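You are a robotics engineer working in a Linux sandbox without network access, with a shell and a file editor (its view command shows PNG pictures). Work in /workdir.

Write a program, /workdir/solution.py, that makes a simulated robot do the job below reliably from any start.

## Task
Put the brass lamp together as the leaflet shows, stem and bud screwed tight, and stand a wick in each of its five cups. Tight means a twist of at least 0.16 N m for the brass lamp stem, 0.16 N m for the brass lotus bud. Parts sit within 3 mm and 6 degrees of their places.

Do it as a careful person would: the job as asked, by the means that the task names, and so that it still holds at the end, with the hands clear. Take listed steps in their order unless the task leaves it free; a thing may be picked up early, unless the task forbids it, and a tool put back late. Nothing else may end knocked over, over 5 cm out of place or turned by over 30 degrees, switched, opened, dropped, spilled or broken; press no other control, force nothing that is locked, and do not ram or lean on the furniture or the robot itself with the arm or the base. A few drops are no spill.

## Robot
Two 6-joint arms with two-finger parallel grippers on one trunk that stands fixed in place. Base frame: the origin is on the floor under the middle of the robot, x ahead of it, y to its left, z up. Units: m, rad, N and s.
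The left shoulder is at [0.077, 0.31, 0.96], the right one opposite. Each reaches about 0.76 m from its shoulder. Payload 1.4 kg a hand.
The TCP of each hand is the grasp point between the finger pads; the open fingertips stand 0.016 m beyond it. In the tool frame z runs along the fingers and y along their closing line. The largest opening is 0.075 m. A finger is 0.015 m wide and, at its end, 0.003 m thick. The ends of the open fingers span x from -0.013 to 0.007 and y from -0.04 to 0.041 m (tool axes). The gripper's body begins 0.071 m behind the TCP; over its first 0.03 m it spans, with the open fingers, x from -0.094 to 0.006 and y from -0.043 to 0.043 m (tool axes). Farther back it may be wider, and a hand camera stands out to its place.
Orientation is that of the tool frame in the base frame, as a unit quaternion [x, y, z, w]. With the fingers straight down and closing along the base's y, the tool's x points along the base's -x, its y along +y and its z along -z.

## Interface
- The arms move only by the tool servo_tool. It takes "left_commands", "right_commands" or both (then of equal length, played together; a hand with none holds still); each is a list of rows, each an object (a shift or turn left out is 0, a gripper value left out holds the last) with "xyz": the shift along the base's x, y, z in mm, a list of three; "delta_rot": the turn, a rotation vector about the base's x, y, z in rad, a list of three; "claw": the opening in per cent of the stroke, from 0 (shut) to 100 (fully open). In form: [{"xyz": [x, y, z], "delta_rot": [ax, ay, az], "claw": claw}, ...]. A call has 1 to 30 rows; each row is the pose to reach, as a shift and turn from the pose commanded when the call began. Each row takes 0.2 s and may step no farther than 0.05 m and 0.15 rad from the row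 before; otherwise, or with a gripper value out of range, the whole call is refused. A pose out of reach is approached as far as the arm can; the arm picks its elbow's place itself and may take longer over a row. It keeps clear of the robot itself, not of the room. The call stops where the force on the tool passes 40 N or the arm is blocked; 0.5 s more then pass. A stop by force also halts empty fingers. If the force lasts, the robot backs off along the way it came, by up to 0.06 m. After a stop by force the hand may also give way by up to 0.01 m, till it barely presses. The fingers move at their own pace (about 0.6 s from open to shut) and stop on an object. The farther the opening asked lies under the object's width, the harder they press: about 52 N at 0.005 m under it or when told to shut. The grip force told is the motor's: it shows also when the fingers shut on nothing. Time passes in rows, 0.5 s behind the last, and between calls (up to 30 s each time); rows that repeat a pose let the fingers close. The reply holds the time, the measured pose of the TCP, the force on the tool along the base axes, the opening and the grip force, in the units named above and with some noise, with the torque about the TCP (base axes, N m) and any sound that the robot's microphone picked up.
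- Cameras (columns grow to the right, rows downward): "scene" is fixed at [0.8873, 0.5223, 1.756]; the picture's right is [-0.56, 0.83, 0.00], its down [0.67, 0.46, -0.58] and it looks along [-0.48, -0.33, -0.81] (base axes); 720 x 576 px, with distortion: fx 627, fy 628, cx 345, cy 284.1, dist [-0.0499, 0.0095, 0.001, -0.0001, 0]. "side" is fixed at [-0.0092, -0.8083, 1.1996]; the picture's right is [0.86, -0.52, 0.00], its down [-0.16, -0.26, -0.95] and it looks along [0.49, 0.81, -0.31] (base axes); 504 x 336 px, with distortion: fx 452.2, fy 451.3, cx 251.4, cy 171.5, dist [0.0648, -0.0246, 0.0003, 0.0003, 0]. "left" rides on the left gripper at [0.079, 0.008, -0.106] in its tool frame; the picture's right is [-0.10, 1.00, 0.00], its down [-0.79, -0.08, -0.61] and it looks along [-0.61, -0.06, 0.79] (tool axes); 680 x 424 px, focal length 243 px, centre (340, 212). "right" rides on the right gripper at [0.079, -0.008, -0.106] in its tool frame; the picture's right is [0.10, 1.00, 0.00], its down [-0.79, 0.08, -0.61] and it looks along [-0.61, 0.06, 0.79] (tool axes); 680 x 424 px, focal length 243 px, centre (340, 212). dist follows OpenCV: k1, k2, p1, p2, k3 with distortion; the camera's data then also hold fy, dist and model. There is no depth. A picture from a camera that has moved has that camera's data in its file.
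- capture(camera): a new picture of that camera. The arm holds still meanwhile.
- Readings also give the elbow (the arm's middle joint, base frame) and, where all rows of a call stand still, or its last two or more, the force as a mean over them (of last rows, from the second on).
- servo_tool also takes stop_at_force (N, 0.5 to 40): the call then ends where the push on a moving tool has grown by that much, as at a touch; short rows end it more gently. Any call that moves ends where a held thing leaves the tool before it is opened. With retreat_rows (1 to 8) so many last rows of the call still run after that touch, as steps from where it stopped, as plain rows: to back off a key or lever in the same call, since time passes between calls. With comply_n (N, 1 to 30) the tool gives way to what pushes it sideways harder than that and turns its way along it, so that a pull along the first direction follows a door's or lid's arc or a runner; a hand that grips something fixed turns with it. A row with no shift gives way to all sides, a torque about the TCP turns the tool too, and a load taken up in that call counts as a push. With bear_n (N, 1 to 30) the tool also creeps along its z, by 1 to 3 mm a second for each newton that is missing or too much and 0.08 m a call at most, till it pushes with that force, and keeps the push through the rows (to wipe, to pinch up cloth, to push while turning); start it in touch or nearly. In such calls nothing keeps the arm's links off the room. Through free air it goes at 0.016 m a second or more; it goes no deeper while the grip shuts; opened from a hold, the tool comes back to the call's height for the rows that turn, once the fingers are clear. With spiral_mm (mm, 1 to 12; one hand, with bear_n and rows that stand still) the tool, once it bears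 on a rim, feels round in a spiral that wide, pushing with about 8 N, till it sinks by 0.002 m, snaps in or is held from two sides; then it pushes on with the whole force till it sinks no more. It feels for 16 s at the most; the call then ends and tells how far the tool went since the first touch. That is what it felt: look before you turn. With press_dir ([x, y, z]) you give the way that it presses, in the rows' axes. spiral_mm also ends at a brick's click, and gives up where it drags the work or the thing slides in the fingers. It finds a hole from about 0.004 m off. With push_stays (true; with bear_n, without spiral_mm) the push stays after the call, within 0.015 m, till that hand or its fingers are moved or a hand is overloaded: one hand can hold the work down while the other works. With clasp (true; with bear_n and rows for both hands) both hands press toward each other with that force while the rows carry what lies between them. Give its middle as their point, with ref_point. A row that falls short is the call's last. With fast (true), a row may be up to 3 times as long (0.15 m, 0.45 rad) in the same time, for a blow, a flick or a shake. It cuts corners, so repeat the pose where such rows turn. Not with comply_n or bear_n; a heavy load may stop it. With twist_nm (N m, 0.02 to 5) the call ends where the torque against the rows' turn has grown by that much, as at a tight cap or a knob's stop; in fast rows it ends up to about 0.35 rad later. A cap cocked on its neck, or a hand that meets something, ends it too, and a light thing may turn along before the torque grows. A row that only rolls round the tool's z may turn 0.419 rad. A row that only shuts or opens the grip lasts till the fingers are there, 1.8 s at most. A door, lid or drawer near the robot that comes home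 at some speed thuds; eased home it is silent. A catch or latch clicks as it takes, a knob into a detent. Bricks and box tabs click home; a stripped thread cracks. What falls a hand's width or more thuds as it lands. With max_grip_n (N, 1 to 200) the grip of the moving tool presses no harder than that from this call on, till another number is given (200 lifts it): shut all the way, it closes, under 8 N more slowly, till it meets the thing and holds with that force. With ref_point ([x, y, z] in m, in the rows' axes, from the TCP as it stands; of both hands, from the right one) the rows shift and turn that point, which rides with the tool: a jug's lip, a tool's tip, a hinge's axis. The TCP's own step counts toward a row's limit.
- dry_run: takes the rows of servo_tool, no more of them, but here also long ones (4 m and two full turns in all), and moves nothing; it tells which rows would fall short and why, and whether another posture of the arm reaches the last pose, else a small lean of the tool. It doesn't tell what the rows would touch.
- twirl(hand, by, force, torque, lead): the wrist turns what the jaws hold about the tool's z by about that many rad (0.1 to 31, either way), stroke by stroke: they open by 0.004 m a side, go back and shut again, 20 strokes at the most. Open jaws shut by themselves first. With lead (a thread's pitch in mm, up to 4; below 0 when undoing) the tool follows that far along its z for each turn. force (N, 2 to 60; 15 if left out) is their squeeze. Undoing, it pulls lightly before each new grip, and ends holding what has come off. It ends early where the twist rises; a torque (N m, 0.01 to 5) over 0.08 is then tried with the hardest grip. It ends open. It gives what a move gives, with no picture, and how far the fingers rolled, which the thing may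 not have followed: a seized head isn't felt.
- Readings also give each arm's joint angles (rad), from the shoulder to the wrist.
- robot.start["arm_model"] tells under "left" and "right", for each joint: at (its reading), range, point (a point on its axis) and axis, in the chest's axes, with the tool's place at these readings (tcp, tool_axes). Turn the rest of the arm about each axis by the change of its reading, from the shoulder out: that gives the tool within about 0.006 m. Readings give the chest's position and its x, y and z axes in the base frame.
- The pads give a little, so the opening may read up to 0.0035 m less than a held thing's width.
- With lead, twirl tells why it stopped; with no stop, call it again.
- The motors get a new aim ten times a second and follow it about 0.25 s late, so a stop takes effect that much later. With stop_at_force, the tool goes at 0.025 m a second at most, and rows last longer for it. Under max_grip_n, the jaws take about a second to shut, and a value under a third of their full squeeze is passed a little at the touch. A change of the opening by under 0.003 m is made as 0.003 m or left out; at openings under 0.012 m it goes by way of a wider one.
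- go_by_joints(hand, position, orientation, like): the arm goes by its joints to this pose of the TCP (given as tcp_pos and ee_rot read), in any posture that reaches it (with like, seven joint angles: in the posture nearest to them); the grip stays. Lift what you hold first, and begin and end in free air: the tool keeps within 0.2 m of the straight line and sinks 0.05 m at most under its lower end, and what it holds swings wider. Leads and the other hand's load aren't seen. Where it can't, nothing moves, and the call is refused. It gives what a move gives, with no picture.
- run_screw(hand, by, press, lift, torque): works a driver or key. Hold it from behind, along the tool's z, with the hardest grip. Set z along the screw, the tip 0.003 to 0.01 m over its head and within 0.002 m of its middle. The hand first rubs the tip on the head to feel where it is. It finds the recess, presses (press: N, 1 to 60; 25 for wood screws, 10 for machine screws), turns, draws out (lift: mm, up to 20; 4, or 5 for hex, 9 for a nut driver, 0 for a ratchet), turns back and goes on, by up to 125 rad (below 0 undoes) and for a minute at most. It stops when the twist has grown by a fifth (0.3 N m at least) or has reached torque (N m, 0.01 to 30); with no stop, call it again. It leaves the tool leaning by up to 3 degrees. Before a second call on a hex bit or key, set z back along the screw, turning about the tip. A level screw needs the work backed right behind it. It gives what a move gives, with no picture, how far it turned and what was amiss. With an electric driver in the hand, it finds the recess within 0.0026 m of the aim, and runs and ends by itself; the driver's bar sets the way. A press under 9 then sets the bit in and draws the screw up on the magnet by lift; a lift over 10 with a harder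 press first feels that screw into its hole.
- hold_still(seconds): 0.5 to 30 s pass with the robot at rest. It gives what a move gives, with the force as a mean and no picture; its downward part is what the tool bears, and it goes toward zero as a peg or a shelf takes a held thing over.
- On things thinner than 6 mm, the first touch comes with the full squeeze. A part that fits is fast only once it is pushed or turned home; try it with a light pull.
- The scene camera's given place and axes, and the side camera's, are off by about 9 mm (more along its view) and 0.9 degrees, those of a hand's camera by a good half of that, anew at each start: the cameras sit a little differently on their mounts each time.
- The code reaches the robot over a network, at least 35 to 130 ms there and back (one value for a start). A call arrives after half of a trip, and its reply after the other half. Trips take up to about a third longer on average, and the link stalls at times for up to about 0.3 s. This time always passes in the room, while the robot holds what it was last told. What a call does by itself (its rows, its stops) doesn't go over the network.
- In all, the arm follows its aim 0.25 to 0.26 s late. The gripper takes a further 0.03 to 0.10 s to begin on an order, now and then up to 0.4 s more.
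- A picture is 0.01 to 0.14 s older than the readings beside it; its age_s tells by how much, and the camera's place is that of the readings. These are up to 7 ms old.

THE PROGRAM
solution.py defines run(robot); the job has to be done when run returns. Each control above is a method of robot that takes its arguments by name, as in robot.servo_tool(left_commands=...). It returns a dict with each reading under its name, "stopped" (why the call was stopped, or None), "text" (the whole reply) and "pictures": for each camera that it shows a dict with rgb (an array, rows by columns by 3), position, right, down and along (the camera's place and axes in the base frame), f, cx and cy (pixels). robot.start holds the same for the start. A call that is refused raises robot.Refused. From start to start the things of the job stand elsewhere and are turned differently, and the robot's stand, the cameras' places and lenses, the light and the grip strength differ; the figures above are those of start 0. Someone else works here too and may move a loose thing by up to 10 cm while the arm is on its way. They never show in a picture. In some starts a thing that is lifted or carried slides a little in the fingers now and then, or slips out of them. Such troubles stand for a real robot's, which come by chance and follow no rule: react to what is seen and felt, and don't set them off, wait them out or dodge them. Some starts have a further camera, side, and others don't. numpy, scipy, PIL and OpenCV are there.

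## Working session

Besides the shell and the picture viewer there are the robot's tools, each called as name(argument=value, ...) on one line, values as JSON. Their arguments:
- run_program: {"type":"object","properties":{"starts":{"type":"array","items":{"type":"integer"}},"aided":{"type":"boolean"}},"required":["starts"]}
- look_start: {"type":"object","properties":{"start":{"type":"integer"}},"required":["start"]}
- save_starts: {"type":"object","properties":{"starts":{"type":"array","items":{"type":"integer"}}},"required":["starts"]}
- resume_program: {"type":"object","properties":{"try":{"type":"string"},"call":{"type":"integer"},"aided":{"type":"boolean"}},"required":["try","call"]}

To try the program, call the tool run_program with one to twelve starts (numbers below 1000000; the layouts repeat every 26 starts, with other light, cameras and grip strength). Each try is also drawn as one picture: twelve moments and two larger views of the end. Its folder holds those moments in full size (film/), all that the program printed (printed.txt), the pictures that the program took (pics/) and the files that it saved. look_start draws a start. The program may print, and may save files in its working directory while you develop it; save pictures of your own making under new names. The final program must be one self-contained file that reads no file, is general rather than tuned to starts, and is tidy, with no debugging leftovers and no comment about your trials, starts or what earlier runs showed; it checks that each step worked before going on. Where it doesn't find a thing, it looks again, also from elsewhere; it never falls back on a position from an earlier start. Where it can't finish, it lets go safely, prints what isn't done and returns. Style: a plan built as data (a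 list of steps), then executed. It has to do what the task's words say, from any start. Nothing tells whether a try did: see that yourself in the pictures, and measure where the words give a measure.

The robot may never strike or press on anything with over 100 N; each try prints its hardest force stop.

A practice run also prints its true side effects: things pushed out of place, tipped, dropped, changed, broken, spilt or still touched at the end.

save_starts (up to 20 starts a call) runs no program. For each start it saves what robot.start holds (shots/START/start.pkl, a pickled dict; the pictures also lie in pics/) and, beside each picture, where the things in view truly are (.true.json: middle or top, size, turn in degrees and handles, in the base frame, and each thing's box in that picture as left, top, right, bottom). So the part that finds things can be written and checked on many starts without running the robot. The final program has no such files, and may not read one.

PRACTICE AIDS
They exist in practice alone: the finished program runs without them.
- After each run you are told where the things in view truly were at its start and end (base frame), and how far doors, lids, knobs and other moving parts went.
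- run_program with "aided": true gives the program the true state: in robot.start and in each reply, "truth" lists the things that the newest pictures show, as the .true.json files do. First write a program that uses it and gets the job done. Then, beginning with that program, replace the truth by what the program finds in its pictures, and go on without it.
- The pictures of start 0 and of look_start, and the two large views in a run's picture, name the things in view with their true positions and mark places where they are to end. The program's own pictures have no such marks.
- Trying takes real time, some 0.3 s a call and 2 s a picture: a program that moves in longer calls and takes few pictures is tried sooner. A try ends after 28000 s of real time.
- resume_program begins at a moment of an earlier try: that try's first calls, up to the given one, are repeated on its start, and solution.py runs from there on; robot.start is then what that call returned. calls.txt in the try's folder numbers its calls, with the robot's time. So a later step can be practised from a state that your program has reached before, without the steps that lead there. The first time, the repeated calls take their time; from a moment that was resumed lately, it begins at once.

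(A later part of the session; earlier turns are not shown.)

```bash
cd /workdir && cat dev/src/20_view.py dev/src/40_shapes.py
```

```text
# ---------------------------------------------------------------- pictures

# The right gripper in its tool frame, in mm; the left one mirrors it.  On a finger, y counts
# outward from the pad.
FINGER_TIP = [(7, 0, 16), (7, 2.5, 16), (-7, 0, 16), (-7, 2.5, 16), (-14, 0, 10), (7, 7.8, -13), (7, 0, -13), (-29, 0, -13)]
FINGER_ROOT = [(7, 7.8, -13), (7, 0, -13), (-29, 0, -13), (7, 24.5, -54), (7, 25, -72), (7, 0, -72), (-62, 0, -66),
               (-62, 25, -72)]
CARRIAGE = [(x, y, z) for x in (7, -30) for y in (25, -43) for z in (-64, -74)]
HOUSING = [(x, y, z) for x in (6, -94) for y in (43, -43) for z in (-71, -135)]
FINGER_EDGES = [((-17.0, 0.95, 6), (-37.4, 0.95, -26), (-1, 0, 1)),  # from, to, outward
                ((6.65, 4.25, 6), (6.75, 8.1, -15), (0, 1, 0)),
                ((6.9, 11.8, -23), (7.05, 21.75, -47), (0, 1, 0))]
CARRIAGE_EDGE = ((6.75, -24, -64.25), (6.75, -36, -64.25), (0, 0, 1))
SPOT = 4.0  # pixels: the radius of the round spots that are sought at each level of shrinking


def on_finger(points, finger, opening):
    """Tool-frame places of points that ride on the finger at +y (1) or -y (-1)."""
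    return (np.asarray(points, float) * MM + (0, opening / 2, 0)) * (1, finger, 1)


def smooth(image, sigma):
    return cv2.GaussianBlur(image.astype(np.float32), (0, 0), sigma)


def sample(image, pixels):
    """The image's values between its pixels."""
    flat = np.asarray(pixels, np.float32).reshape(-1, 2)
    grid = np.pad(flat, ((0, -len(flat) % 512 + 512), (0, 0))).reshape(-1, 512, 2)
    values = cv2.remap(image, grid, None, cv2.INTER_LINEAR, borderMode=cv2.BORDER_REPLICATE)
    return values.reshape((-1,) + image.shape[2:])[:len(flat)].reshape(np.shape(pixels)[:-1] + image.shape[2:])


def paint_hull(mask, pixels, value=1):
    corners = cv2.convexHull(np.int32(np.clip(pixels, -2000, 2000).reshape(-1, 2) * 8))
    cv2.fillConvexPoly(mask, corners, value, cv2.LINE_8, 3)


def peaks(curves):
    """Place (in samples) and height of each curve's highest point."""
    rows, top = np.arange(len(curves)), curves[:, 1:-1].argmax(1) + 1
    left, middle, right = (curves[rows, top + k] for k in (-1, 0, 1))
    return top + np.clip(0.5 * (left - right) / np.minimum(left - 2 * middle + right, -1e-9), -1, 1), middle


class View:
    """A hand camera's picture together with the state of the arm that took it."""

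    def __init__(self, arm, picture):
        self.arm, self.rgb, self.width = arm, np.asarray(picture["rgb"]), arm.width
        self.lens = np.array([[picture["f"], 0, picture["cx"] - 0.5], [0, picture["f"], picture["cy"] - 0.5], [0, 0, 1]])
        self.reading = arm.joints - arm.offset
        self.tweak, self.spots, self.held = np.zeros(6), {}, arm.held
        self.update()

    def as_from(self, joints):
        """The same picture, as if the arm had stood at these angles."""
        view = copy(self)
        view.reading = joints - self.arm.offset
        view.update()
        return view

    def update(self):
        """Take over the arm's present calibration."""
        self.joints = self.reading + self.arm.offset + self.tweak
        self.tool = self.arm.forward(self.joints)
        self.camera = self.tool @ self.arm.mount
        self.eye, self.matrix = self.camera[:3, 3], self.lens @ inverse(self.camera)[:3]
        self.load = [self.held.moved(self.tool)] if self.held else []

    def project(self, points):
        """Pixels of points in the base frame; those behind the camera land outside the picture."""
        local = points @ self.matrix[:, :3].T + self.matrix[:, 3]
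        return np.where(local[..., 2:] > 0.005, local[..., :2] / np.maximum(local[..., 2:], 0.005), -999)

    def silhouette(self, *bodies):
        """Mask of convex bodies given in the tool frame."""
        mask = np.zeros(self.rgb.shape[:2], np.uint8)
        for body in bodies:
            paint_hull(mask, self.project(transform(self.tool, body)))
        return mask

    def finger_mask(self, finger):
        return self.silhouette(*(on_finger(body, finger, self.width) for body in (FINGER_TIP, FINGER_ROOT)))

    @cached_property
    def clear(self):
        """1 where the picture shows something else than the gripper."""
        gripper = self.silhouette(on_finger(CARRIAGE, self.arm.side, self.width), np.array(HOUSING) * MM)
        mask = 1 - cv2.dilate(gripper | self.finger_mask(1) | self.finger_mask(-1), np.ones((5, 5)))
        return np.pad(mask[2:-2, 2:-2], 2)

    def shows(self, pixels):
        return sample(self.clear, np.round(pixels)) > 0

    @cached_property
    def colour(self):
        """Log colours with the grey gripper taken as neutral: brightness, redness and yellowness."""
        grey = np.median(self.rgb[-60:, 260:420], (0, 1)) + 6
        red, green, blue = np.moveaxis(np.log((smooth(self.rgb, 0.6) + 6) / grey), 2, 0)
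        return np.dstack([(red + green + blue) / 3, red - green, green - blue]).astype(np.float32)

    @cached_property
    def tones(self):
        """The same as plain differences, whose edges lie where the picture's do."""
        grey = np.median(self.rgb[-60:, 260:420], (0, 1))
        red, green, blue = np.moveaxis(smooth(self.rgb, 0.7) / grey, 2, 0)
        return np.dstack([(red + green + blue) / 3, red - green, green - blue]).astype(np.float32)

    @cached_property
    def likeness(self):
        """How much each pixel has the colour of cotton, and of brass."""
        bright, red, yellow = np.moveaxis(self.colour, 2, 0)
        ramp = lambda values, low, high: np.float32(np.clip((values - low) / (high - low), 0, 1))
        return ramp(yellow, 0.38, 0.22) * ramp(red, -0.2, -0.08) * ramp(bright, -0.2, 0.2), ramp(yellow, 0.3, 0.5) * ramp(red, -0.05, 0.05)

    def on_sphere(self, rays, level):
        """Pixels in the shrunk stereographic picture, where balls look round right to the edge."""
        return (2 * self.lens[0, 0] * rays[:, :2] / (norm(rays) + rays[:, 2])[:, None] + (260, 190)) * 2 ** (-level / 2)

    def roundness(self, level, brass):
        """At each pixel of that picture, how far edges go round it and the colour within is right."""
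        if (level, brass) not in self.spots:
            shrink = 2 ** (level / 2)
            flat = (np.dstack(np.meshgrid(np.arange(0, 520, shrink), np.arange(0, 380, shrink))) - (260, 190)) / (2 * self.lens[0, 0])
            pixels = 2 * flat / np.maximum(1 - (flat ** 2).sum(2, keepdims=True), 0.1) * self.lens[0, 0] + self.lens[:2, 2]
            redraw = lambda image: sample(smooth(image, 0.5 * shrink), pixels)
            colour = redraw(self.colour) * np.float32((0.5, 0.5, 1) if brass else (1, 2, 2))
            slopes = cv2.Sobel(colour, -1, 1, 0) / 8 + 1j * cv2.Sobel(colour, -1, 0, 1) / 8
            edges = (slopes ** 2).sum(2) / ((abs(slopes) ** 2).sum(2) + (0.05 if brass else 0.025) ** 2)
            offsets = np.arange(-6, 7) + 1j * np.arange(-6, 7)[:, None] + 1e-9
            ring = np.exp(-(abs(offsets) - SPOT) ** 2) * (offsets / abs(offsets)) ** 2
            response = sum(cv2.filter2D(np.float32(part(edges)), -1, part(ring)) for part in (np.real, np.imag)) / abs(ring).sum()
            self.spots[level, brass] = np.float32(response * smooth(redraw(self.likeness[brass]), SPOT / 2.5))
        return self.spots[level, brass]


# ---------------------------------------------------------------- the parts' shapes

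class Lathe:
    """A round body, from its profile: (radius, height) in mm, from the bottom over the side to the top."""
    GRAIN, RIM = 0.5 * MM, 90 * MM

    def __init__(self, *profile):
        self.profile = np.array(profile, float) * MM
        section = np.vstack([self.profile, (self.profile * (-1, 1))[::-1]]) if self.profile[0, 0] == 0 else self.profile
        inside = np.zeros(np.int32((self.profile.max(0) + 2 * self.RIM) / self.GRAIN)[::-1], np.uint8)
        cv2.fillPoly(inside, [np.int32((section + self.RIM) / self.GRAIN * 8)], 1, cv2.LINE_8, 3)
        self.gaps = np.float32(self.GRAIN * (ndimage.distance_transform_edt(1 - inside) - ndimage.distance_transform_edt(inside)))
        runs = np.diff(self.profile, axis=0)
        self.lengths, self.normals = norm(runs), unit(runs)[:, ::-1] * (1, -1)

    def distance(self, points):
        x, y, z = np.moveaxis(points, -1, 0)
        return sample(self.gaps, (np.stack([np.hypot(x, y), z], -1) + self.RIM) / self.GRAIN)

    @staticmethod
    def place(sections, angles):
        return np.c_[sections[:, 0] * np.cos(angles), sections[:, 0] * np.sin(angles), sections[:, 1]]

    def stations(self, spacing):
        """Points along the profile, with the normals there."""
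        counts = np.maximum(np.round(self.lengths / spacing), 1).astype(int)
        runs = np.repeat(np.arange(len(counts)), counts)
        shares = np.concatenate([(np.arange(count) + 0.5) / count for count in counts])[:, None]
        return self.profile[runs] * (1 - shares) + self.profile[runs + 1] * shares, self.normals[runs]

    @staticmethod
    def round_about(radii, spacing):
        """Numbers of circles and angles on them, evenly spaced."""
        counts = np.ceil(2 * np.pi * radii / spacing).astype(int)
        return np.repeat(np.arange(len(radii)), counts), np.concatenate([np.arange(count) * 2 * np.pi / max(count, 1) for count in counts])

    def skin(self, spacing):
        sections, _ = self.stations(spacing)
        circles, angles = self.round_about(sections[:, 0], spacing)
        return self.place(sections[circles], angles)

    def outline(self, eye, spacing):
        """Points where the surface turns away from the eye, and the surface's normals there."""
        x, y, height = eye
        away, bearing = np.hypot(x, y), np.arctan2(y, x)
        sections, normals = self.stations(spacing)
        cosines = (sections[:, 0] * normals[:, 0] - normals[:, 1] * (height - sections[:, 1])) / (normals[:, 0] * away + 1e-12)
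        flank = (abs(cosines) < 1) & (normals[:, 0] > 0)
        swings = np.arccos(cosines[flank])
        circles, angles = self.round_about(self.profile[1:-1, 0], spacing)
        rims, below, above = self.profile[1:-1][circles], self.normals[:-1][circles], self.normals[1:][circles]
        sight = np.c_[away * np.cos(angles), np.full(len(angles), height)] - rims
        lower, upper = (sight * below).sum(1), (sight * above).sum(1)
        edge = (lower * upper < 0) & (below[:, 0] * above[:, 1] > below[:, 1] * above[:, 0])
        blend = unit(below * abs(upper)[:, None] + above * abs(lower)[:, None])
        angles = bearing + np.r_[swings, -swings, angles[edge]]
        return (self.place(np.r_[sections[flank], sections[flank], rims[edge]], angles),
                self.place(np.r_[normals[flank], normals[flank], blend[edge]], angles))


class Shape:
    """A kind of part, made of round bodies at their poses.  Its frame lies in the middle of its underside."""

    def __init__(self, name, bodies, core, weight=0.0, width=0.0, holds=(), brass=True):
        self.name, self.weight, self.width, self.brass = name, weight, width * MM, brass
        self.bodies = bodies if isinstance(bodies, list) else [(bodies, np.eye(4))]
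        self.core_radius, self.core = np.array(core) * MM  # its roundest feature, and how high that lies
        self.holds = np.array(holds) * MM  # where the pads may take it: height, and how far the tips reach beyond
        self.skin = np.concatenate([transform(pose, body.skin(6 * MM)) for body, pose in self.bodies])
        self.height = max(pose[2, 3] + pose[2, 2] * body.profile[:, 1].max() for body, pose in self.bodies)
        self.radius, self.middle = norm(self.skin[:, :2]).max(), np.array([0, 0, self.height / 2])
        self.reach = norm(self.skin - self.middle).max()

    def distance(self, points):
        return np.min([body.distance((points - pose[:3, 3]) @ pose[:3, :3]) for body, pose in self.bodies], 0)

    def outline(self, eye, spacing):
        pieces = [(body.outline((eye - pose[:3, 3]) @ pose[:3, :3], spacing), pose) for body, pose in self.bodies]
        return (np.concatenate([transform(pose, points) for (points, _), pose in pieces]),
                np.concatenate([normals @ pose[:3, :3].T for (_, normals), pose in pieces]))


CUPS = turn("z", np.arange(5) * 72 * DEG) @ shift(46 * MM)
FOOT = Shape("foot", Lathe((0, 0), (58, 0), (58, 6), (51, 7), (45, 9.5), (41.4, 19.4), (32, 24.7), (18.3, 30.8), (10.5, 33), (10, 37),
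                           (15, 39), (14.5, 42), (3.6, 42), (3.6, 68), (0, 68)), core=(55, 8), weight=11.0, width=7.5, holds=[(58, 10)])
DISH = Shape("dish", Lathe((5, 0), (45.3, 0), (53.4, 5.7), (59.9, 9.6), (59.3, 11.3), (52, 7.5), (44, 3), (13, 3), (12.2, 14), (5, 14), (5, 0)),
             core=(56, 10), weight=2.1, width=25, holds=[(9.5, 4.5), (11.5, 4.5), (11.5, 3)])
STEM = Shape("stem", Lathe((0, 0), (12.8, 0), (12.7, 11.2), (8.2, 16.1), (8, 21.7), (11.6, 26.4), (13.1, 34.6), (13.4, 44.5), (10.3, 55.7),
                           (7.3, 71.3), (7.9, 76.4), (11, 79.2), (7.2, 82.2), (7.2, 86.8), (11.7, 96), (12, 99), (3.6, 99), (3.6, 127), (0, 127)),
             core=(14, 42), weight=3.1, width=26, holds=[(94, 14), (40, 12)])
HUB = Lathe((4.4, 0), (11.8, 0), (11.8, 16), (4.4, 16), (4.4, 0))
CUP = Lathe((0, 0), (9.6, 0), (11.7, 3.5), (13.8, 9.4), (12, 9.4), (9, 2.5), (0, 2.5))
SPOKE = Lathe((0, 0), (3.3, 0), (3.3, 26), (0, 26))
RING = Shape("ring", [(HUB, np.eye(4))] + [(CUP, cup) for cup in CUPS]
             + [(SPOKE, cup @ shift(-11 * MM, 0, 1.9 * MM) @ turn("y", -90 * DEG)) for cup in CUPS],
             core=(13, 8), weight=1.45, width=24, holds=[(11.5, 5), (13.5, 4.5)])
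BUD = Shape("bud", Lathe((0, 0), (11.9, 0), (11.9, 4), (7.8, 8), (11.9, 13.3), (13.6, 18.5), (13.8, 27), (10.5, 35.6), (4.8, 44.4), (0, 53.2)),
            core=(14, 22), weight=1.3, width=27, holds=[(23, 10), (23, 6), (23, 3), (23, 1.5), (7, 5)])
WICK = Shape("wick", Lathe((0, 0), (5.9, 0), (7.2, 3.2), (7.3, 9), (6.9, 13.6), (3.3, 20.6), (1.7, 25.5), (0.8, 31), (0, 31)),
             core=(7.7, 9), weight=0.0, width=14.5, holds=[(11.5, 5), (12, 3), (13, 1.5), (17, 1.2)], brass=False)


@dataclass(eq=False)
class Part:
    shape: Shape
    pose: np.ndarray
    match: float = 0.0  # the share of its outline that the last pictures bore out
    tries: int = 0

    @property
    def middle(self):
        return transform(self.pose, self.shape.middle)

    @property
    def reach(self):
        return self.shape.reach

    @property
    def brass(self):
        return self.shape.brass

    @property
    def skin(self):
        return transform(self.pose, self.shape.skin)

    @property
    def tilt(self):
        return np.arccos(np.clip(self.pose[2, 2], -1, 1))

    def distance(self, points):
        return self.shape.distance(transform(inverse(self.pose), points))

    def moved(self, by):
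        return Part(self.shape, by @ self.pose, self.match)


STANDING = np.r_[10 * MM, 10 * MM, 1.5 * MM, 0.004, 0.004, 0.2]  # doubts about a part's place and turn
ANYHOW = np.r_[10 * MM, 10 * MM, 10 * MM, 0.4, 0.4, 0.4]


def visible_outline(part, view, others=()):
    """The outline's points in the view, their pixels, the outward direction there, and how well each should show."""
    eye = transform(inverse(part.pose), view.eye)
    away = norm(eye - part.shape.middle)
    points, normals = part.shape.outline(eye, max(1.5 * MM, 3 * away / view.lens[0, 0], part.shape.radius / 16))
    points, normals = transform(part.pose, points), normals @ part.pose[:3, :3].T
    pixels, outward = view.project(points), unit(normals @ view.camera[:3, :2])
    steps = np.r_[np.geomspace(2 * MM, max(away - 0.04, 0.05), 40), -np.geomspace(2 * MM, 0.2, 20)]
    sight = (points + 0.8 * MM * normals)[:, None] + unit(view.eye - points)[:, None] * steps[:, None]
    worth = 1.0 * (view.shows(pixels + 2 * outward) & view.shows(pixels - 2 * outward) & (sight[:, 0, 2] > TABLE + 0.5 * MM))
    for thing in (part, *others, *(held for held in view.load if held.shape is not part.shape)):
        if norm(np.cross(thing.middle - view.eye, unit(part.middle - view.eye))) < thing.reach + part.reach:
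            seen = worth > 0
            met = thing.distance(sight[seen]) < np.maximum(0.05 * abs(steps) - 1.5 * MM, 0)
            alike = met[:, 40:].any(1) & (thing.brass == part.brass)
            worth[seen] = np.minimum(worth[seen], np.where(met[:, :40].any(1), 0, np.where(alike, 0.2, 1)))
    seen = worth > 0
    return points[seen], pixels[seen], outward[seen], worth[seen], worth.sum() / max(len(seen), 1)


def find_edges(view, pixels, outward, reach, brass):
    """How far along the outward direction the picture's edge lies, and how plain it is."""
    steps = np.arange(-reach - 1, reach + 1.1, 0.5)
    across = sample(view.tones, pixels[:, None] + steps[:, None] * outward[:, None])
    change = (across[:, :-2] - across[:, 2:]) / (across[..., :1].mean(1, keepdims=True) + 0.3)
    if brass:
        strength = np.hypot(0.3 * change[..., 0], np.maximum(change[..., 2] + 0.5 * change[..., 1], 0))
    else:
        strength = norm(change * (1, 2, 2))
    place, height = peaks(strength * (1 - 0.5 * (steps[1:-1] / (reach + 0.5)) ** 2))
    return steps[1] + place / 2, height


def fit_outline(part, views, doubt, others=(), reaches=(5, 3, 2, 2)):
    """Move the part, within the doubt about its middle and its turn, till its outline lies on the views' edges."""
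    centred = shift(*part.shape.middle)
    start = part.pose @ centred
    prior = np.diag(np.asarray(doubt, float) ** -2) if np.ndim(doubt) == 1 else doubt
    weights, part.match = prior, 0.0
    for reach in reaches:
        weights, pull, hits, count = prior.copy(), -prior @ twist_between(start, part.pose @ centred), 0, 0
        for view in views:
            points, pixels, outward, worth, _ = visible_outline(part, view, others)
            if len(points) < 6:
                continue
            miss, plain = find_edges(view, pixels, outward, reach, part.shape.brass)
            push = np.array([((view.project(points + 1e-5 * e) - pixels) * outward).sum(1) / 1e-5 for e in np.eye(3)]).T
            slope = np.c_[push, np.cross(points - part.middle, push)]
            trust = worth * np.minimum(plain / 0.04, 1) ** 2 / (1 + (2.5 * miss / reach) ** 2) ** 2
            weighted = slope.T * trust / 0.5 ** 2
            own, own_pull = weighted @ slope, weighted @ miss
            # each view's own place is a little unsure, which caps what it can tell
            spread = own[:, :3] @ np.linalg.inv(own[:3, :3] + np.eye(3) / (0.4 * MM) ** 2)
            weights, pull = weights + own - spread @ own[:3], pull + own_pull - spread @ own_pull[:3]
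            hits, count = hits + worth @ (np.minimum(plain / 0.04, 1) * np.clip(2 - abs(miss) / 0.7, 0, 1)), count + worth.sum()
        part.pose = nudged(part.pose @ centred, np.linalg.solve(weights, pull)) @ inverse(centred)
        part.match = hits / (count + 4)
    return weights
```

```bash
cd /workdir && cat dev/src/50_scene.py dev/src/60_planning.py
```

```text
# ---------------------------------------------------------------- finding things

BOARD_SIZE = np.array([0.23, 0.31])
PEG = np.array([0.07, -0.115, 0.0])  # on the board, where the stem is kept
TRUNK = np.array([(-9, -9, 0), (0.157, 9, 0.925)])


def box_distance(points, low, high):
    beyond = np.array([np.maximum(low[k] - points[..., k], points[..., k] - high[k]) for k in range(3)], np.float32)
    return np.sqrt((np.maximum(beyond, 0) ** 2).sum(0)) + np.minimum(beyond.max(0), 0)


def parts_distance(points, parts):
    gaps = np.ones(points.shape[:-1])
    for part in parts:
        near = box_distance(points, part.middle, part.middle) < part.reach + 0.06
        gaps[near] = np.minimum(gaps[near], part.distance(points[near]))
    return gaps


def floor_plan(views, height, step):
    """Places at this height, and the colours that the views mostly show there (nan: not seen)."""
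    places = grid((0.12, -0.55, height), (0.85, 0.4, height), step)[:, :, 0]
    layers = []
    for view in views:
        pixels = view.project(places)
        seen = view.shows(pixels) & (unit(view.eye - places)[..., 2] > 0.45)
        layers.append(np.where(seen[..., None], sample(view.colour, pixels), np.nan))
    layers = np.sort(layers, 0)
    return places, np.take_along_axis(layers, np.isfinite(layers).sum(0, keepdims=True) // 3, 0)[0]


def find_board(views, step=2 * MM):
    """The pose of the wooden parts board, by its yellow against the counter."""
    places, colours = floor_plan(views, BOARD, step)
    yellow = np.float32(np.clip(np.nan_to_num(colours[..., 2], nan=0.12), 0.08, 0.26))
    around, best = grid((-0.21, -0.21, 0), (0.21, 0.21, 0), step)[:, :, 0], (-np.inf, None)
    for yaw in np.arange(-20, 20.1, 0.5) * DEG:
        edge = (abs(transform(turn("z", -yaw), around))[..., :2] - BOARD_SIZE / 2).max(-1)
        band = -np.clip(edge / step, -1, 1) * np.exp(-(edge / (8 * MM)) ** 2)
        _, top, _, (col, row) = cv2.minMaxLoc(cv2.filter2D(yellow, -1, np.float32(band - abs(band) * band.sum() / abs(band).sum())))
        if top > best[0]:
            best = top, shift(*places[row, col]) @ turn("z", yaw)
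    return best[1]


def find_mat(views, board):
    """A pose on the floor under the front edge of the dark mat, behind the middle of the board."""
    places, colours = floor_plan(views, MAT, 2 * MM)
    near = np.isfinite(colours[..., 0]) & (abs(places - board[:3, 3] - (0.13, 0, 0)) < (0.05, 0.3, 1)).all(-1)
    places, bright = places[near], colours[near][:, 0]
    bright = np.sign(bright - np.percentile(bright, (10, 80)).mean())
    poses = (shift(*board[:2, 3]) @ turn("z", np.arange(-6, 6.1, 0.25) * DEG)[:, None] @ shift(np.arange(105, 160) * MM)).reshape(-1, 4, 4)
    return min(poses, key=lambda pose: bright @ ((places - pose[:3, 3]) @ pose[:3, 0] > 0))


def round_spots(shape, views, places):
    """How well the views show, at each place, a round thing of the size and colour of the shape's core."""
    total, count = np.zeros(len(places)), np.zeros(len(places))
    for view in views:
        local = transform(inverse(view.camera), places)
        scale = 2 * view.lens[0, 0] / np.maximum(norm(local) + local[:, 2], 1e-3)
        levels = np.round(2 * np.log2(scale * shape.core_radius / SPOT)).astype(int)
        seen = view.shows(view.project(places)) & (levels >= -1)
        for level in np.unique(levels[seen]):
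            chosen = seen & (levels == level)
            total[chosen] += sample(view.roundness(level, shape.brass), view.on_sphere(local[chosen], level))
        count += seen
    return total / (count + 1.5)


def guesses(shape, core, ground):
    """Poses to try for a part whose core is at this place, each with whether it stands on the ground."""
    yaws = np.arange(0, 72, 12) * DEG if shape is RING else [0.0]
    for yaw in yaws:
        if abs(core[2] - shape.core - ground) < max(6 * MM, shape.core):
            yield shift(*core[:2], ground) @ turn("z", yaw), True
    tilts = ((40, 6), (92, 20 if shape is STEM else 10)) if shape.height > shape.radius * 2 else ((0, 1), (18, 5))
    for tilt, count in tilts:
        for heading in np.arange(count) * 2 * np.pi / count:
            for yaw in yaws[::2]:
                yield shift(*core) @ turn("z", heading) @ turn("y", tilt * DEG) @ turn("z", yaw - heading) @ shift(z=-shape.core), False


def best_views(part, views, others, count):
    worth = [visible_outline(part, view, others)[3].sum() / norm(view.eye - part.middle) for view in views]
    return [views[i] for i in np.argsort(worth)[::-1][:count] if worth[i] > 0]


def search(shape, views, places, scene, wanted):
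    """Parts of this shape whose cores lie among the places, the best matches first."""
    scores, found = round_spots(shape, views, places), []
    if shape is RING:
        hubs, cups = np.argsort(scores)[-1500:], transform(turn("z", np.arange(0, 72, 4) * DEG), CUPS[:, :3, 3])
        around = round_spots(shape, views, (places[hubs, None, None] + cups).reshape(-1, 3))
        scores[hubs] += 2 * around.reshape(len(hubs), -1, 5).mean(2).max(1)
    for _ in range(2 * wanted + 5):
        core, score = places[scores.argmax()], scores.max()
        if score < 0.1 or sum(part.match > 0.78 for part in found) >= wanted:
            break
        scores[norm(places - core) < max(12 * MM, shape.core_radius / 3)] = 0
        others = scene.screens() + found
        near = best_views(Part(shape, shift(*core) @ shift(z=-shape.core)), views, others, 7)
        trials = [(Part(shape, pose), STANDING if stands else ANYHOW) for pose, stands in guesses(shape, core, scene.ground(core))]
        for part, doubt in trials:
            fit_outline(part, near[:5], doubt, reaches=(10, 6, 4) if shape.radius > 0.03 else (6, 4))
        trials = sorted(trials, key=lambda trial: -trial[0].match - 0.1 * (trial[1] is STANDING))[:4]
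        for part, doubt in trials:
            fit_outline(part, near, doubt, others)
        part = max(trials, key=lambda trial: trial[0].match + 0.05 * (trial[1] is STANDING))[0]
        note("spot", shape.name, core, "%.2f" % score, "%.2f" % part.match, "%.0f" % (part.tilt / DEG), "%.2f" % colour_share(part, near))
        if part.match > 0.55 and colour_share(part, near) > 0.6 and scene.holds(part):
            found = [other for other in found if other.distance(part.skin).min() > -2 * MM or other.match > part.match]
            if all(other.distance(part.skin).min() > -2 * MM for other in found):
                found.append(part)
                scores[part.distance(places) < 3 * MM] = 0
    return sorted(found, key=lambda part: -part.match)[:wanted]


def colour_share(part, views):
    """How much of the part shows in its proper colour."""
    pixels = [view.project(part.skin) for view in views]
    shares = [sample(view.likeness[part.shape.brass], spots)[view.shows(spots)] for view, spots in zip(views, pixels)]
    return np.concatenate(shares + [[0.0]]).mean()


def brassy_places(shape, pose, views, reach=0.13, count=8):
    """Poses round the given one where the views show brass all over the shape."""
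    offsets = grid((-reach, -reach, 0), (reach, reach, 0), 5 * MM).reshape(-1, 3)
    skins = transform(pose, shape.skin[::8]) + offsets[:, None]
    shown = [(view.shows(pixels), sample(view.likeness[True], pixels)) for view in views for pixels in [view.project(skins)]]
    scores = sum((seen * brass).sum(1) for seen, brass in shown) / (sum(seen.sum(1) for seen, _ in shown) + 0.1 * skins.shape[1])
    for _ in range(count):
        best = offsets[scores.argmax()]
        scores[norm(offsets - best) < 12 * MM] = 0
        yield shift(*best) @ pose


class Board:
    """The wooden parts board; its frame lies in the middle of its top."""
    reach, brass = norm(BOARD_SIZE) / 2, None

    def __init__(self, pose):
        self.pose, self.middle = pose, pose[:3, 3]

    def distance(self, points):
        return box_distance(transform(inverse(self.pose), points), np.r_[-BOARD_SIZE / 2, -0.1], np.r_[BOARD_SIZE / 2, 0])


class Scene:
    """Where the parts lie, and what else stands in the way."""

    def __init__(self, board, mat):
        self.board, self.mat, self.parts = Board(board), mat, []
        self.fixtures = {"counter": np.array([(-9, -9, 0), (9, 9, TABLE)]),  # boxes in the mat's frame
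                         "mat": np.array([(0, -9, 0), (9, 9, MAT)]),
                         "figures": np.array([(0.04, -9, 0), (9, 9, 0.93)]),
                         "display": np.array([(0.145, -9, 0), (9, 9, 1.4)]),
                         "sponge": np.array([(-0.235, -9, 0), (9, -0.42, 0.785)]),
                         "leaflet": np.array([(-0.26, 0.42, 0), (9, 9, 1.02)])}

    def mind_leaflet(self, foot):
        """The leaflet stands beyond the board and the foot."""
        self.fixtures["leaflet"][0, 1] = max(0.375, transform(inverse(self.mat), foot.middle)[1] + 0.09)

    def over_counter(self, points):
        """How far the points are behind the counter's front edge."""
        return transform(inverse(self.mat), points)[..., 0] + 0.27

    def ground(self, point):
        on_board = self.board.distance(np.r_[point[:2], TABLE]) < 0
        return BOARD if on_board else TABLE if transform(inverse(self.mat), point)[0] < 0 else MAT

    def distance(self, points, parts):
        """How far the points are from the fixtures and from these parts; exact only nearby."""
        local = transform(inverse(self.mat), points)
        return np.min([self.board.distance(points), parts_distance(points, parts), box_distance(points, *TRUNK)]
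                      + [box_distance(local, *box) for box in self.fixtures.values()], 0)

    def without(self, *parts):
        return [part for part in self.parts if part not in parts]

    def screens(self, *parts):
        """What may hide these parts."""
        return self.without(*parts) + [Board(shift(z=-2 * MM) @ self.board.pose)]

    def holds(self, part):
        """Whether a part could rest there: on something, and in nothing."""
        return -5 * MM < self.distance(part.skin, self.without(part)).min() < 6 * MM

    def places_for(self, shape, centre, reach):
        """Where the core of such a part could be, on the counter or on another part, within reach of the centre."""
        step, above = max(2.5 * MM, shape.core_radius / 8), max(shape.core, shape.core_radius / 3) + 8 * MM
        low, high = centre[:2] - reach, centre[:2] + reach
        places = [grid((*low, TABLE + 4 * MM), (*high, BOARD + above), step)]
        places += [grid(np.r_[np.maximum(part.skin.min(0)[:2], low), max(BOARD + above, part.skin[:, 2].min())],
                        np.r_[np.minimum(part.skin.max(0)[:2], high), part.skin[:, 2].max() + above], step) for part in self.parts]
        places = np.concatenate([block.reshape(-1, 3) for block in places])
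        gaps = self.distance(places, self.parts)
        return places[(gaps > min(shape.core, shape.core_radius) / 2) & (gaps < shape.core + 6 * MM)]


# ---------------------------------------------------------------- planning

def filled(corners, spacing):
    """Evenly spaced points in the hull of the corners, beginning with those."""
    kept = np.array(corners, float)
    for ends in combinations(corners, 2):
        for point in np.linspace(*ends, 40):
            if norm(kept - point).min() > spacing:
                kept = np.r_[kept, [point]]
    return kept


HAND_SPHERES = np.array(  # centre and radius in mm, and the finger that each rides on
    [(x, finger * y, z, radius, finger) for finger in (1, -1)
     for body, spacing, radius in ((FINGER_TIP, 4.5, 0), (FINGER_ROOT, 12, 2)) for x, y, z in filled(body, spacing)]
    + [(*point, 7, 0) for point in filled(HOUSING, 27)] + [(20, 0, -115, 27, 0), (50, 0, -115, 27, 0)])
LEANS, BEARINGS = np.arange(-135, 136, 15) * DEG, np.arange(0, 360, 10) * DEG
FINGER_ROOM = 10 * MM  # the jaws open by this much more than a part is wide
RUN_UP, LIFT = 50 * MM, 40 * MM  # the straight stretches of the empty and of the loaded hand
RELAY_COST = 4.0


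def arm_spheres(arm, joints, opening, load=np.zeros((0, 3))):
    """Centres and radii of spheres that cover the hand, its camera, its load (tool-frame points) and the forearm."""
    frames = arm.frames(joints)
    camera = transform(arm.mount, grid((-10, -10, -10), (10, 10, -10), 20).reshape(-1, 3) * MM)
    tool, (elbow, wrist, hand) = frames[-1], (frames[k][..., None, :3, 3] for k in (2, 3, 4))
    spread = HAND_SPHERES[:, 4:] * (tool[..., :3, 1] * np.reshape(opening, (-1, 1)) / 2)[..., None, :]
    centres = [transform(tool, HAND_SPHERES[:, :3] * MM) + spread, transform(tool, camera), transform(tool, load),
               hand, wrist + (elbow - wrist) * np.linspace(0, 1, 6)[:, None]]
    return np.concatenate(centres, -2), MM * np.r_[HAND_SPHERES[:, 3], [16] * 4, [0] * len(load), [45] * 7]


def grip_table(*rows):
    """Ways to hold a part: the tool's pose in the part's frame, the width between the pads, and how poor the grip is."""
    return np.rec.array(list(rows), dtype=[("pose", float, (4, 4)), ("width", float), ("cost", float)])


def grips_on(shape):
    rows = []
    for height, beyond in shape.holds:
        cost = (2.7 * MM / beyond) ** 2 + ((height - shape.holds[0, 0]) / shape.height) ** 2
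        for aside in (-4 * MM, 0, 4 * MM):
            pad = FINGERS_DOWN @ shift(aside, 0, beyond - 16 * MM)
            rows += [(shift(z=height) @ turn("y", -lean) @ pad, shape.width, cost + 100 * abs(aside) + 0.5 * (lean - 0.2) ** 2) for lean in LEANS]
    if shape is BUD:  # end to end, where its sides can't be reached
        rows += [(shift(*shape.middle) @ turn("x", way * 90 * DEG) @ FINGERS_DOWN @ shift(z=-12 * MM), shape.height, 3.0) for way in (1, -1)]
    palm = np.array([(-94, -43, -135), (7, 43, -62)]) * MM
    return grip_table(*(row for row in rows if box_distance(transform(inverse(row[0]), shape.skin), *palm).min() > 5 * MM))


def stances(arm, scene, part, grips, others, lift=LIFT):
    """Tool poses round the part, for each grip and bearing, and their costs (infinite where they won't do)."""
    poses = part.pose @ turn("z", BEARINGS) @ grips.pose[:, None]
    path = [poses] + [pose for share in (1, 0.4) for pose in (poses @ shift(z=-share * RUN_UP), shift(z=share * lift) @ poses)]
    joints, slack = arm.backward(np.array(path))
    slack = slack.min(0)
    able = (slack > 0.04) & (transform(poses, np.r_[[arm.mount[:3, 3]], np.array(HOUSING) * MM])[..., 2].min(-1) > TABLE)
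    room, neighbours = np.ones((2, *able.shape))
    for stage in joints:
        centres, radii = arm_spheres(arm, stage[able], grips.width[able.nonzero()[0]] + FINGER_ROOM)
        room[able] = np.minimum(room[able], (scene.distance(centres, [part]) - radii).min(-1))
        neighbours[able] = np.minimum(neighbours[able], (parts_distance(centres, others) - radii).min(-1))
        able &= (room > -1.5 * MM) & (neighbours > 0)  # a fingertip may brush the ground
    short = lambda value, enough: np.maximum(1 - value / enough, 0) ** 2
    costs = (3 * short(room, 3 * MM) + 2 * short(neighbours, 12 * MM) + 1.5 * short(slack, 0.4) + 4 * short(slack, 0.15)
             + 0.15 * (joints[0, ..., 4:] ** 2).sum(-1))
    return poses, np.where(able, costs, np.inf)


def best_stances(arm, scene, part, grips, others):
    poses, costs = stances(arm, scene, part, grips, others)
    return poses[np.arange(len(grips)), costs.argmin(1)], costs.min(1)


@dataclass
class Route:
    """One carry: which arm takes the part at which tool pose, and where it puts it."""
    cost: float
    arm: Arm = None
    width: float = 0.0
    take: np.ndarray = None
    goal: np.ndarray = None
    give: np.ndarray = None


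class Options:
    """The grips with which the arms can hold a part where it is, and the best tool pose for each."""

    def __init__(self, arms, scene, part, others):
        self.scene, self.shape, self.others, self.grips = scene, part.shape, others, grips_on(part.shape)
        self.choices = {arm: best_stances(arm, scene, part, self.grips, others) for arm in arms}

    def to(self, goal):
        best = Route(np.inf)
        for arm, (takes, costs) in self.choices.items():
            costs = costs + self.grips.cost
            for batch in np.array_split(np.argsort(costs), len(costs) // 20 + 1):
                if costs[batch[0]] < best.cost - 0.2:
                    gives, more = best_stances(arm, self.scene, Part(self.shape, goal), self.grips[batch], self.others)
                    k = (costs[batch] + more).argmin()
                    route = Route(costs[batch[k]] + more[k], arm, self.grips.width[batch[k]], takes[batch[k]], goal, gives[k])
                    best = min(best, route, key=lambda route: route.cost)
        return best


def resting_places(scene, part, others):
    """Poses in which the part could be put down for a while, on the board and clear of everything."""
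    radius = max(part.shape.radius, part.reach if part.shape in (BUD, WICK) else 0)
    inset = BOARD_SIZE / 2 - min(radius, 0.03) - 10 * MM
    spots = transform(scene.board.pose, grid((*-inset, 0), (*inset, 0), 10 * MM).reshape(-1, 3))
    room = np.minimum(scene.distance(spots + 0.06 * UP, []) + 0.05, parts_distance(spots + 8 * MM * UP, others))
    room = np.minimum(room, norm(spots - transform(scene.board.pose, PEG))) - radius
    worth, poses = np.where(room > 6 * MM, 3 * np.minimum(room, 0.05) - norm(spots - (0.3, 0, BOARD)), -np.inf), []
    while np.isfinite(worth.max()) and len(poses) < 3:
        poses.append(shift(*spots[worth.argmax()]))
        worth[norm(spots - poses[-1][:3, 3]) < 0.07] = -np.inf
    if part.shape in (BUD, WICK) and poses:
        lying = shift(z=part.shape.radius) @ turn("z", np.arange(8) * 45 * DEG) @ turn("y", 90 * DEG) @ shift(z=-part.shape.core)
        poses += list(poses[0] @ lying)
    return poses


def plan_route(arms, scene, part, goals):
    """The carry to one of the goals, or to a resting place from which another grip or the other arm does better."""
    others = scene.without(part)
    start = Options(arms, scene, part, others)
    routes = [start.to(goal) for goal in goals]
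    if min(route.cost for route in routes) > RELAY_COST + 3:
        ends = [Options(arms, scene, Part(part.shape, goal), others) for goal in sorted(goals, key=lambda goal: goal[0, 3])[:2]]
        for pose in resting_places(scene, part, others):
            routes.append(start.to(pose))
            if np.isfinite(routes[-1].cost):
                routes[-1].cost += min(end.to(pose).cost for end in ends) + RELAY_COST
    return min(routes, key=lambda route: route.cost)


def plan_strokes(arms, scene, part):
    """The arm, the tool's first pose and the angle of a long clockwise stroke about the part's axis."""
    grips = grips_on(part.shape)
    grips = grips[grips.pose[:, 2, 2] < -0.7]  # a leaning hand drags the lamp about
    others, best = scene.without(part), (np.inf,)
    for arm in arms:
        poses, costs = stances(arm, scene, part, grips, others, lift=0.0)
        for length in range(4, 19):
            runs = (np.arange(len(BEARINGS))[:, None] - np.arange(length + 1)) % len(BEARINGS)
            totals = costs[:, runs].max(2) + (2 * grips.cost + 12 * grips.pose[:, 2, 2])[:, None] + 40 / length
            grip, first = np.unravel_index(totals.argmin(), totals.shape)
            if totals[grip, first] < best[0]:
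                best = totals[grip, first], arm, poses[grip, first], length * BEARINGS[1]
    if len(best) == 1:
        raise Trouble(f"there is no way to turn the {part.shape.name}")
    return best[1:]


def plan_giving(arm, scene, goals):
    """The best of the goals for the part as it sits in the hand: its number, and the tool's pose there."""
    grips, best = grip_table((inverse(arm.held.pose), arm.width, 0.0)), (np.inf,)
    for k, goal in enumerate(goals):
        for rise in np.arange(5) * MM:  # the fingers may need it let go a little higher
            poses, costs = best_stances(arm, scene, Part(arm.held.shape, shift(z=rise) @ goal), grips, scene.parts)
            if costs[0] + rise / (1.5 * MM) < best[0]:
                best = costs[0] + rise / (1.5 * MM), k, poses[0]
    if len(best) == 1:
        raise Trouble(f"the {arm.held.shape.name} can't be put down in this grip")
    return best[1:]
```

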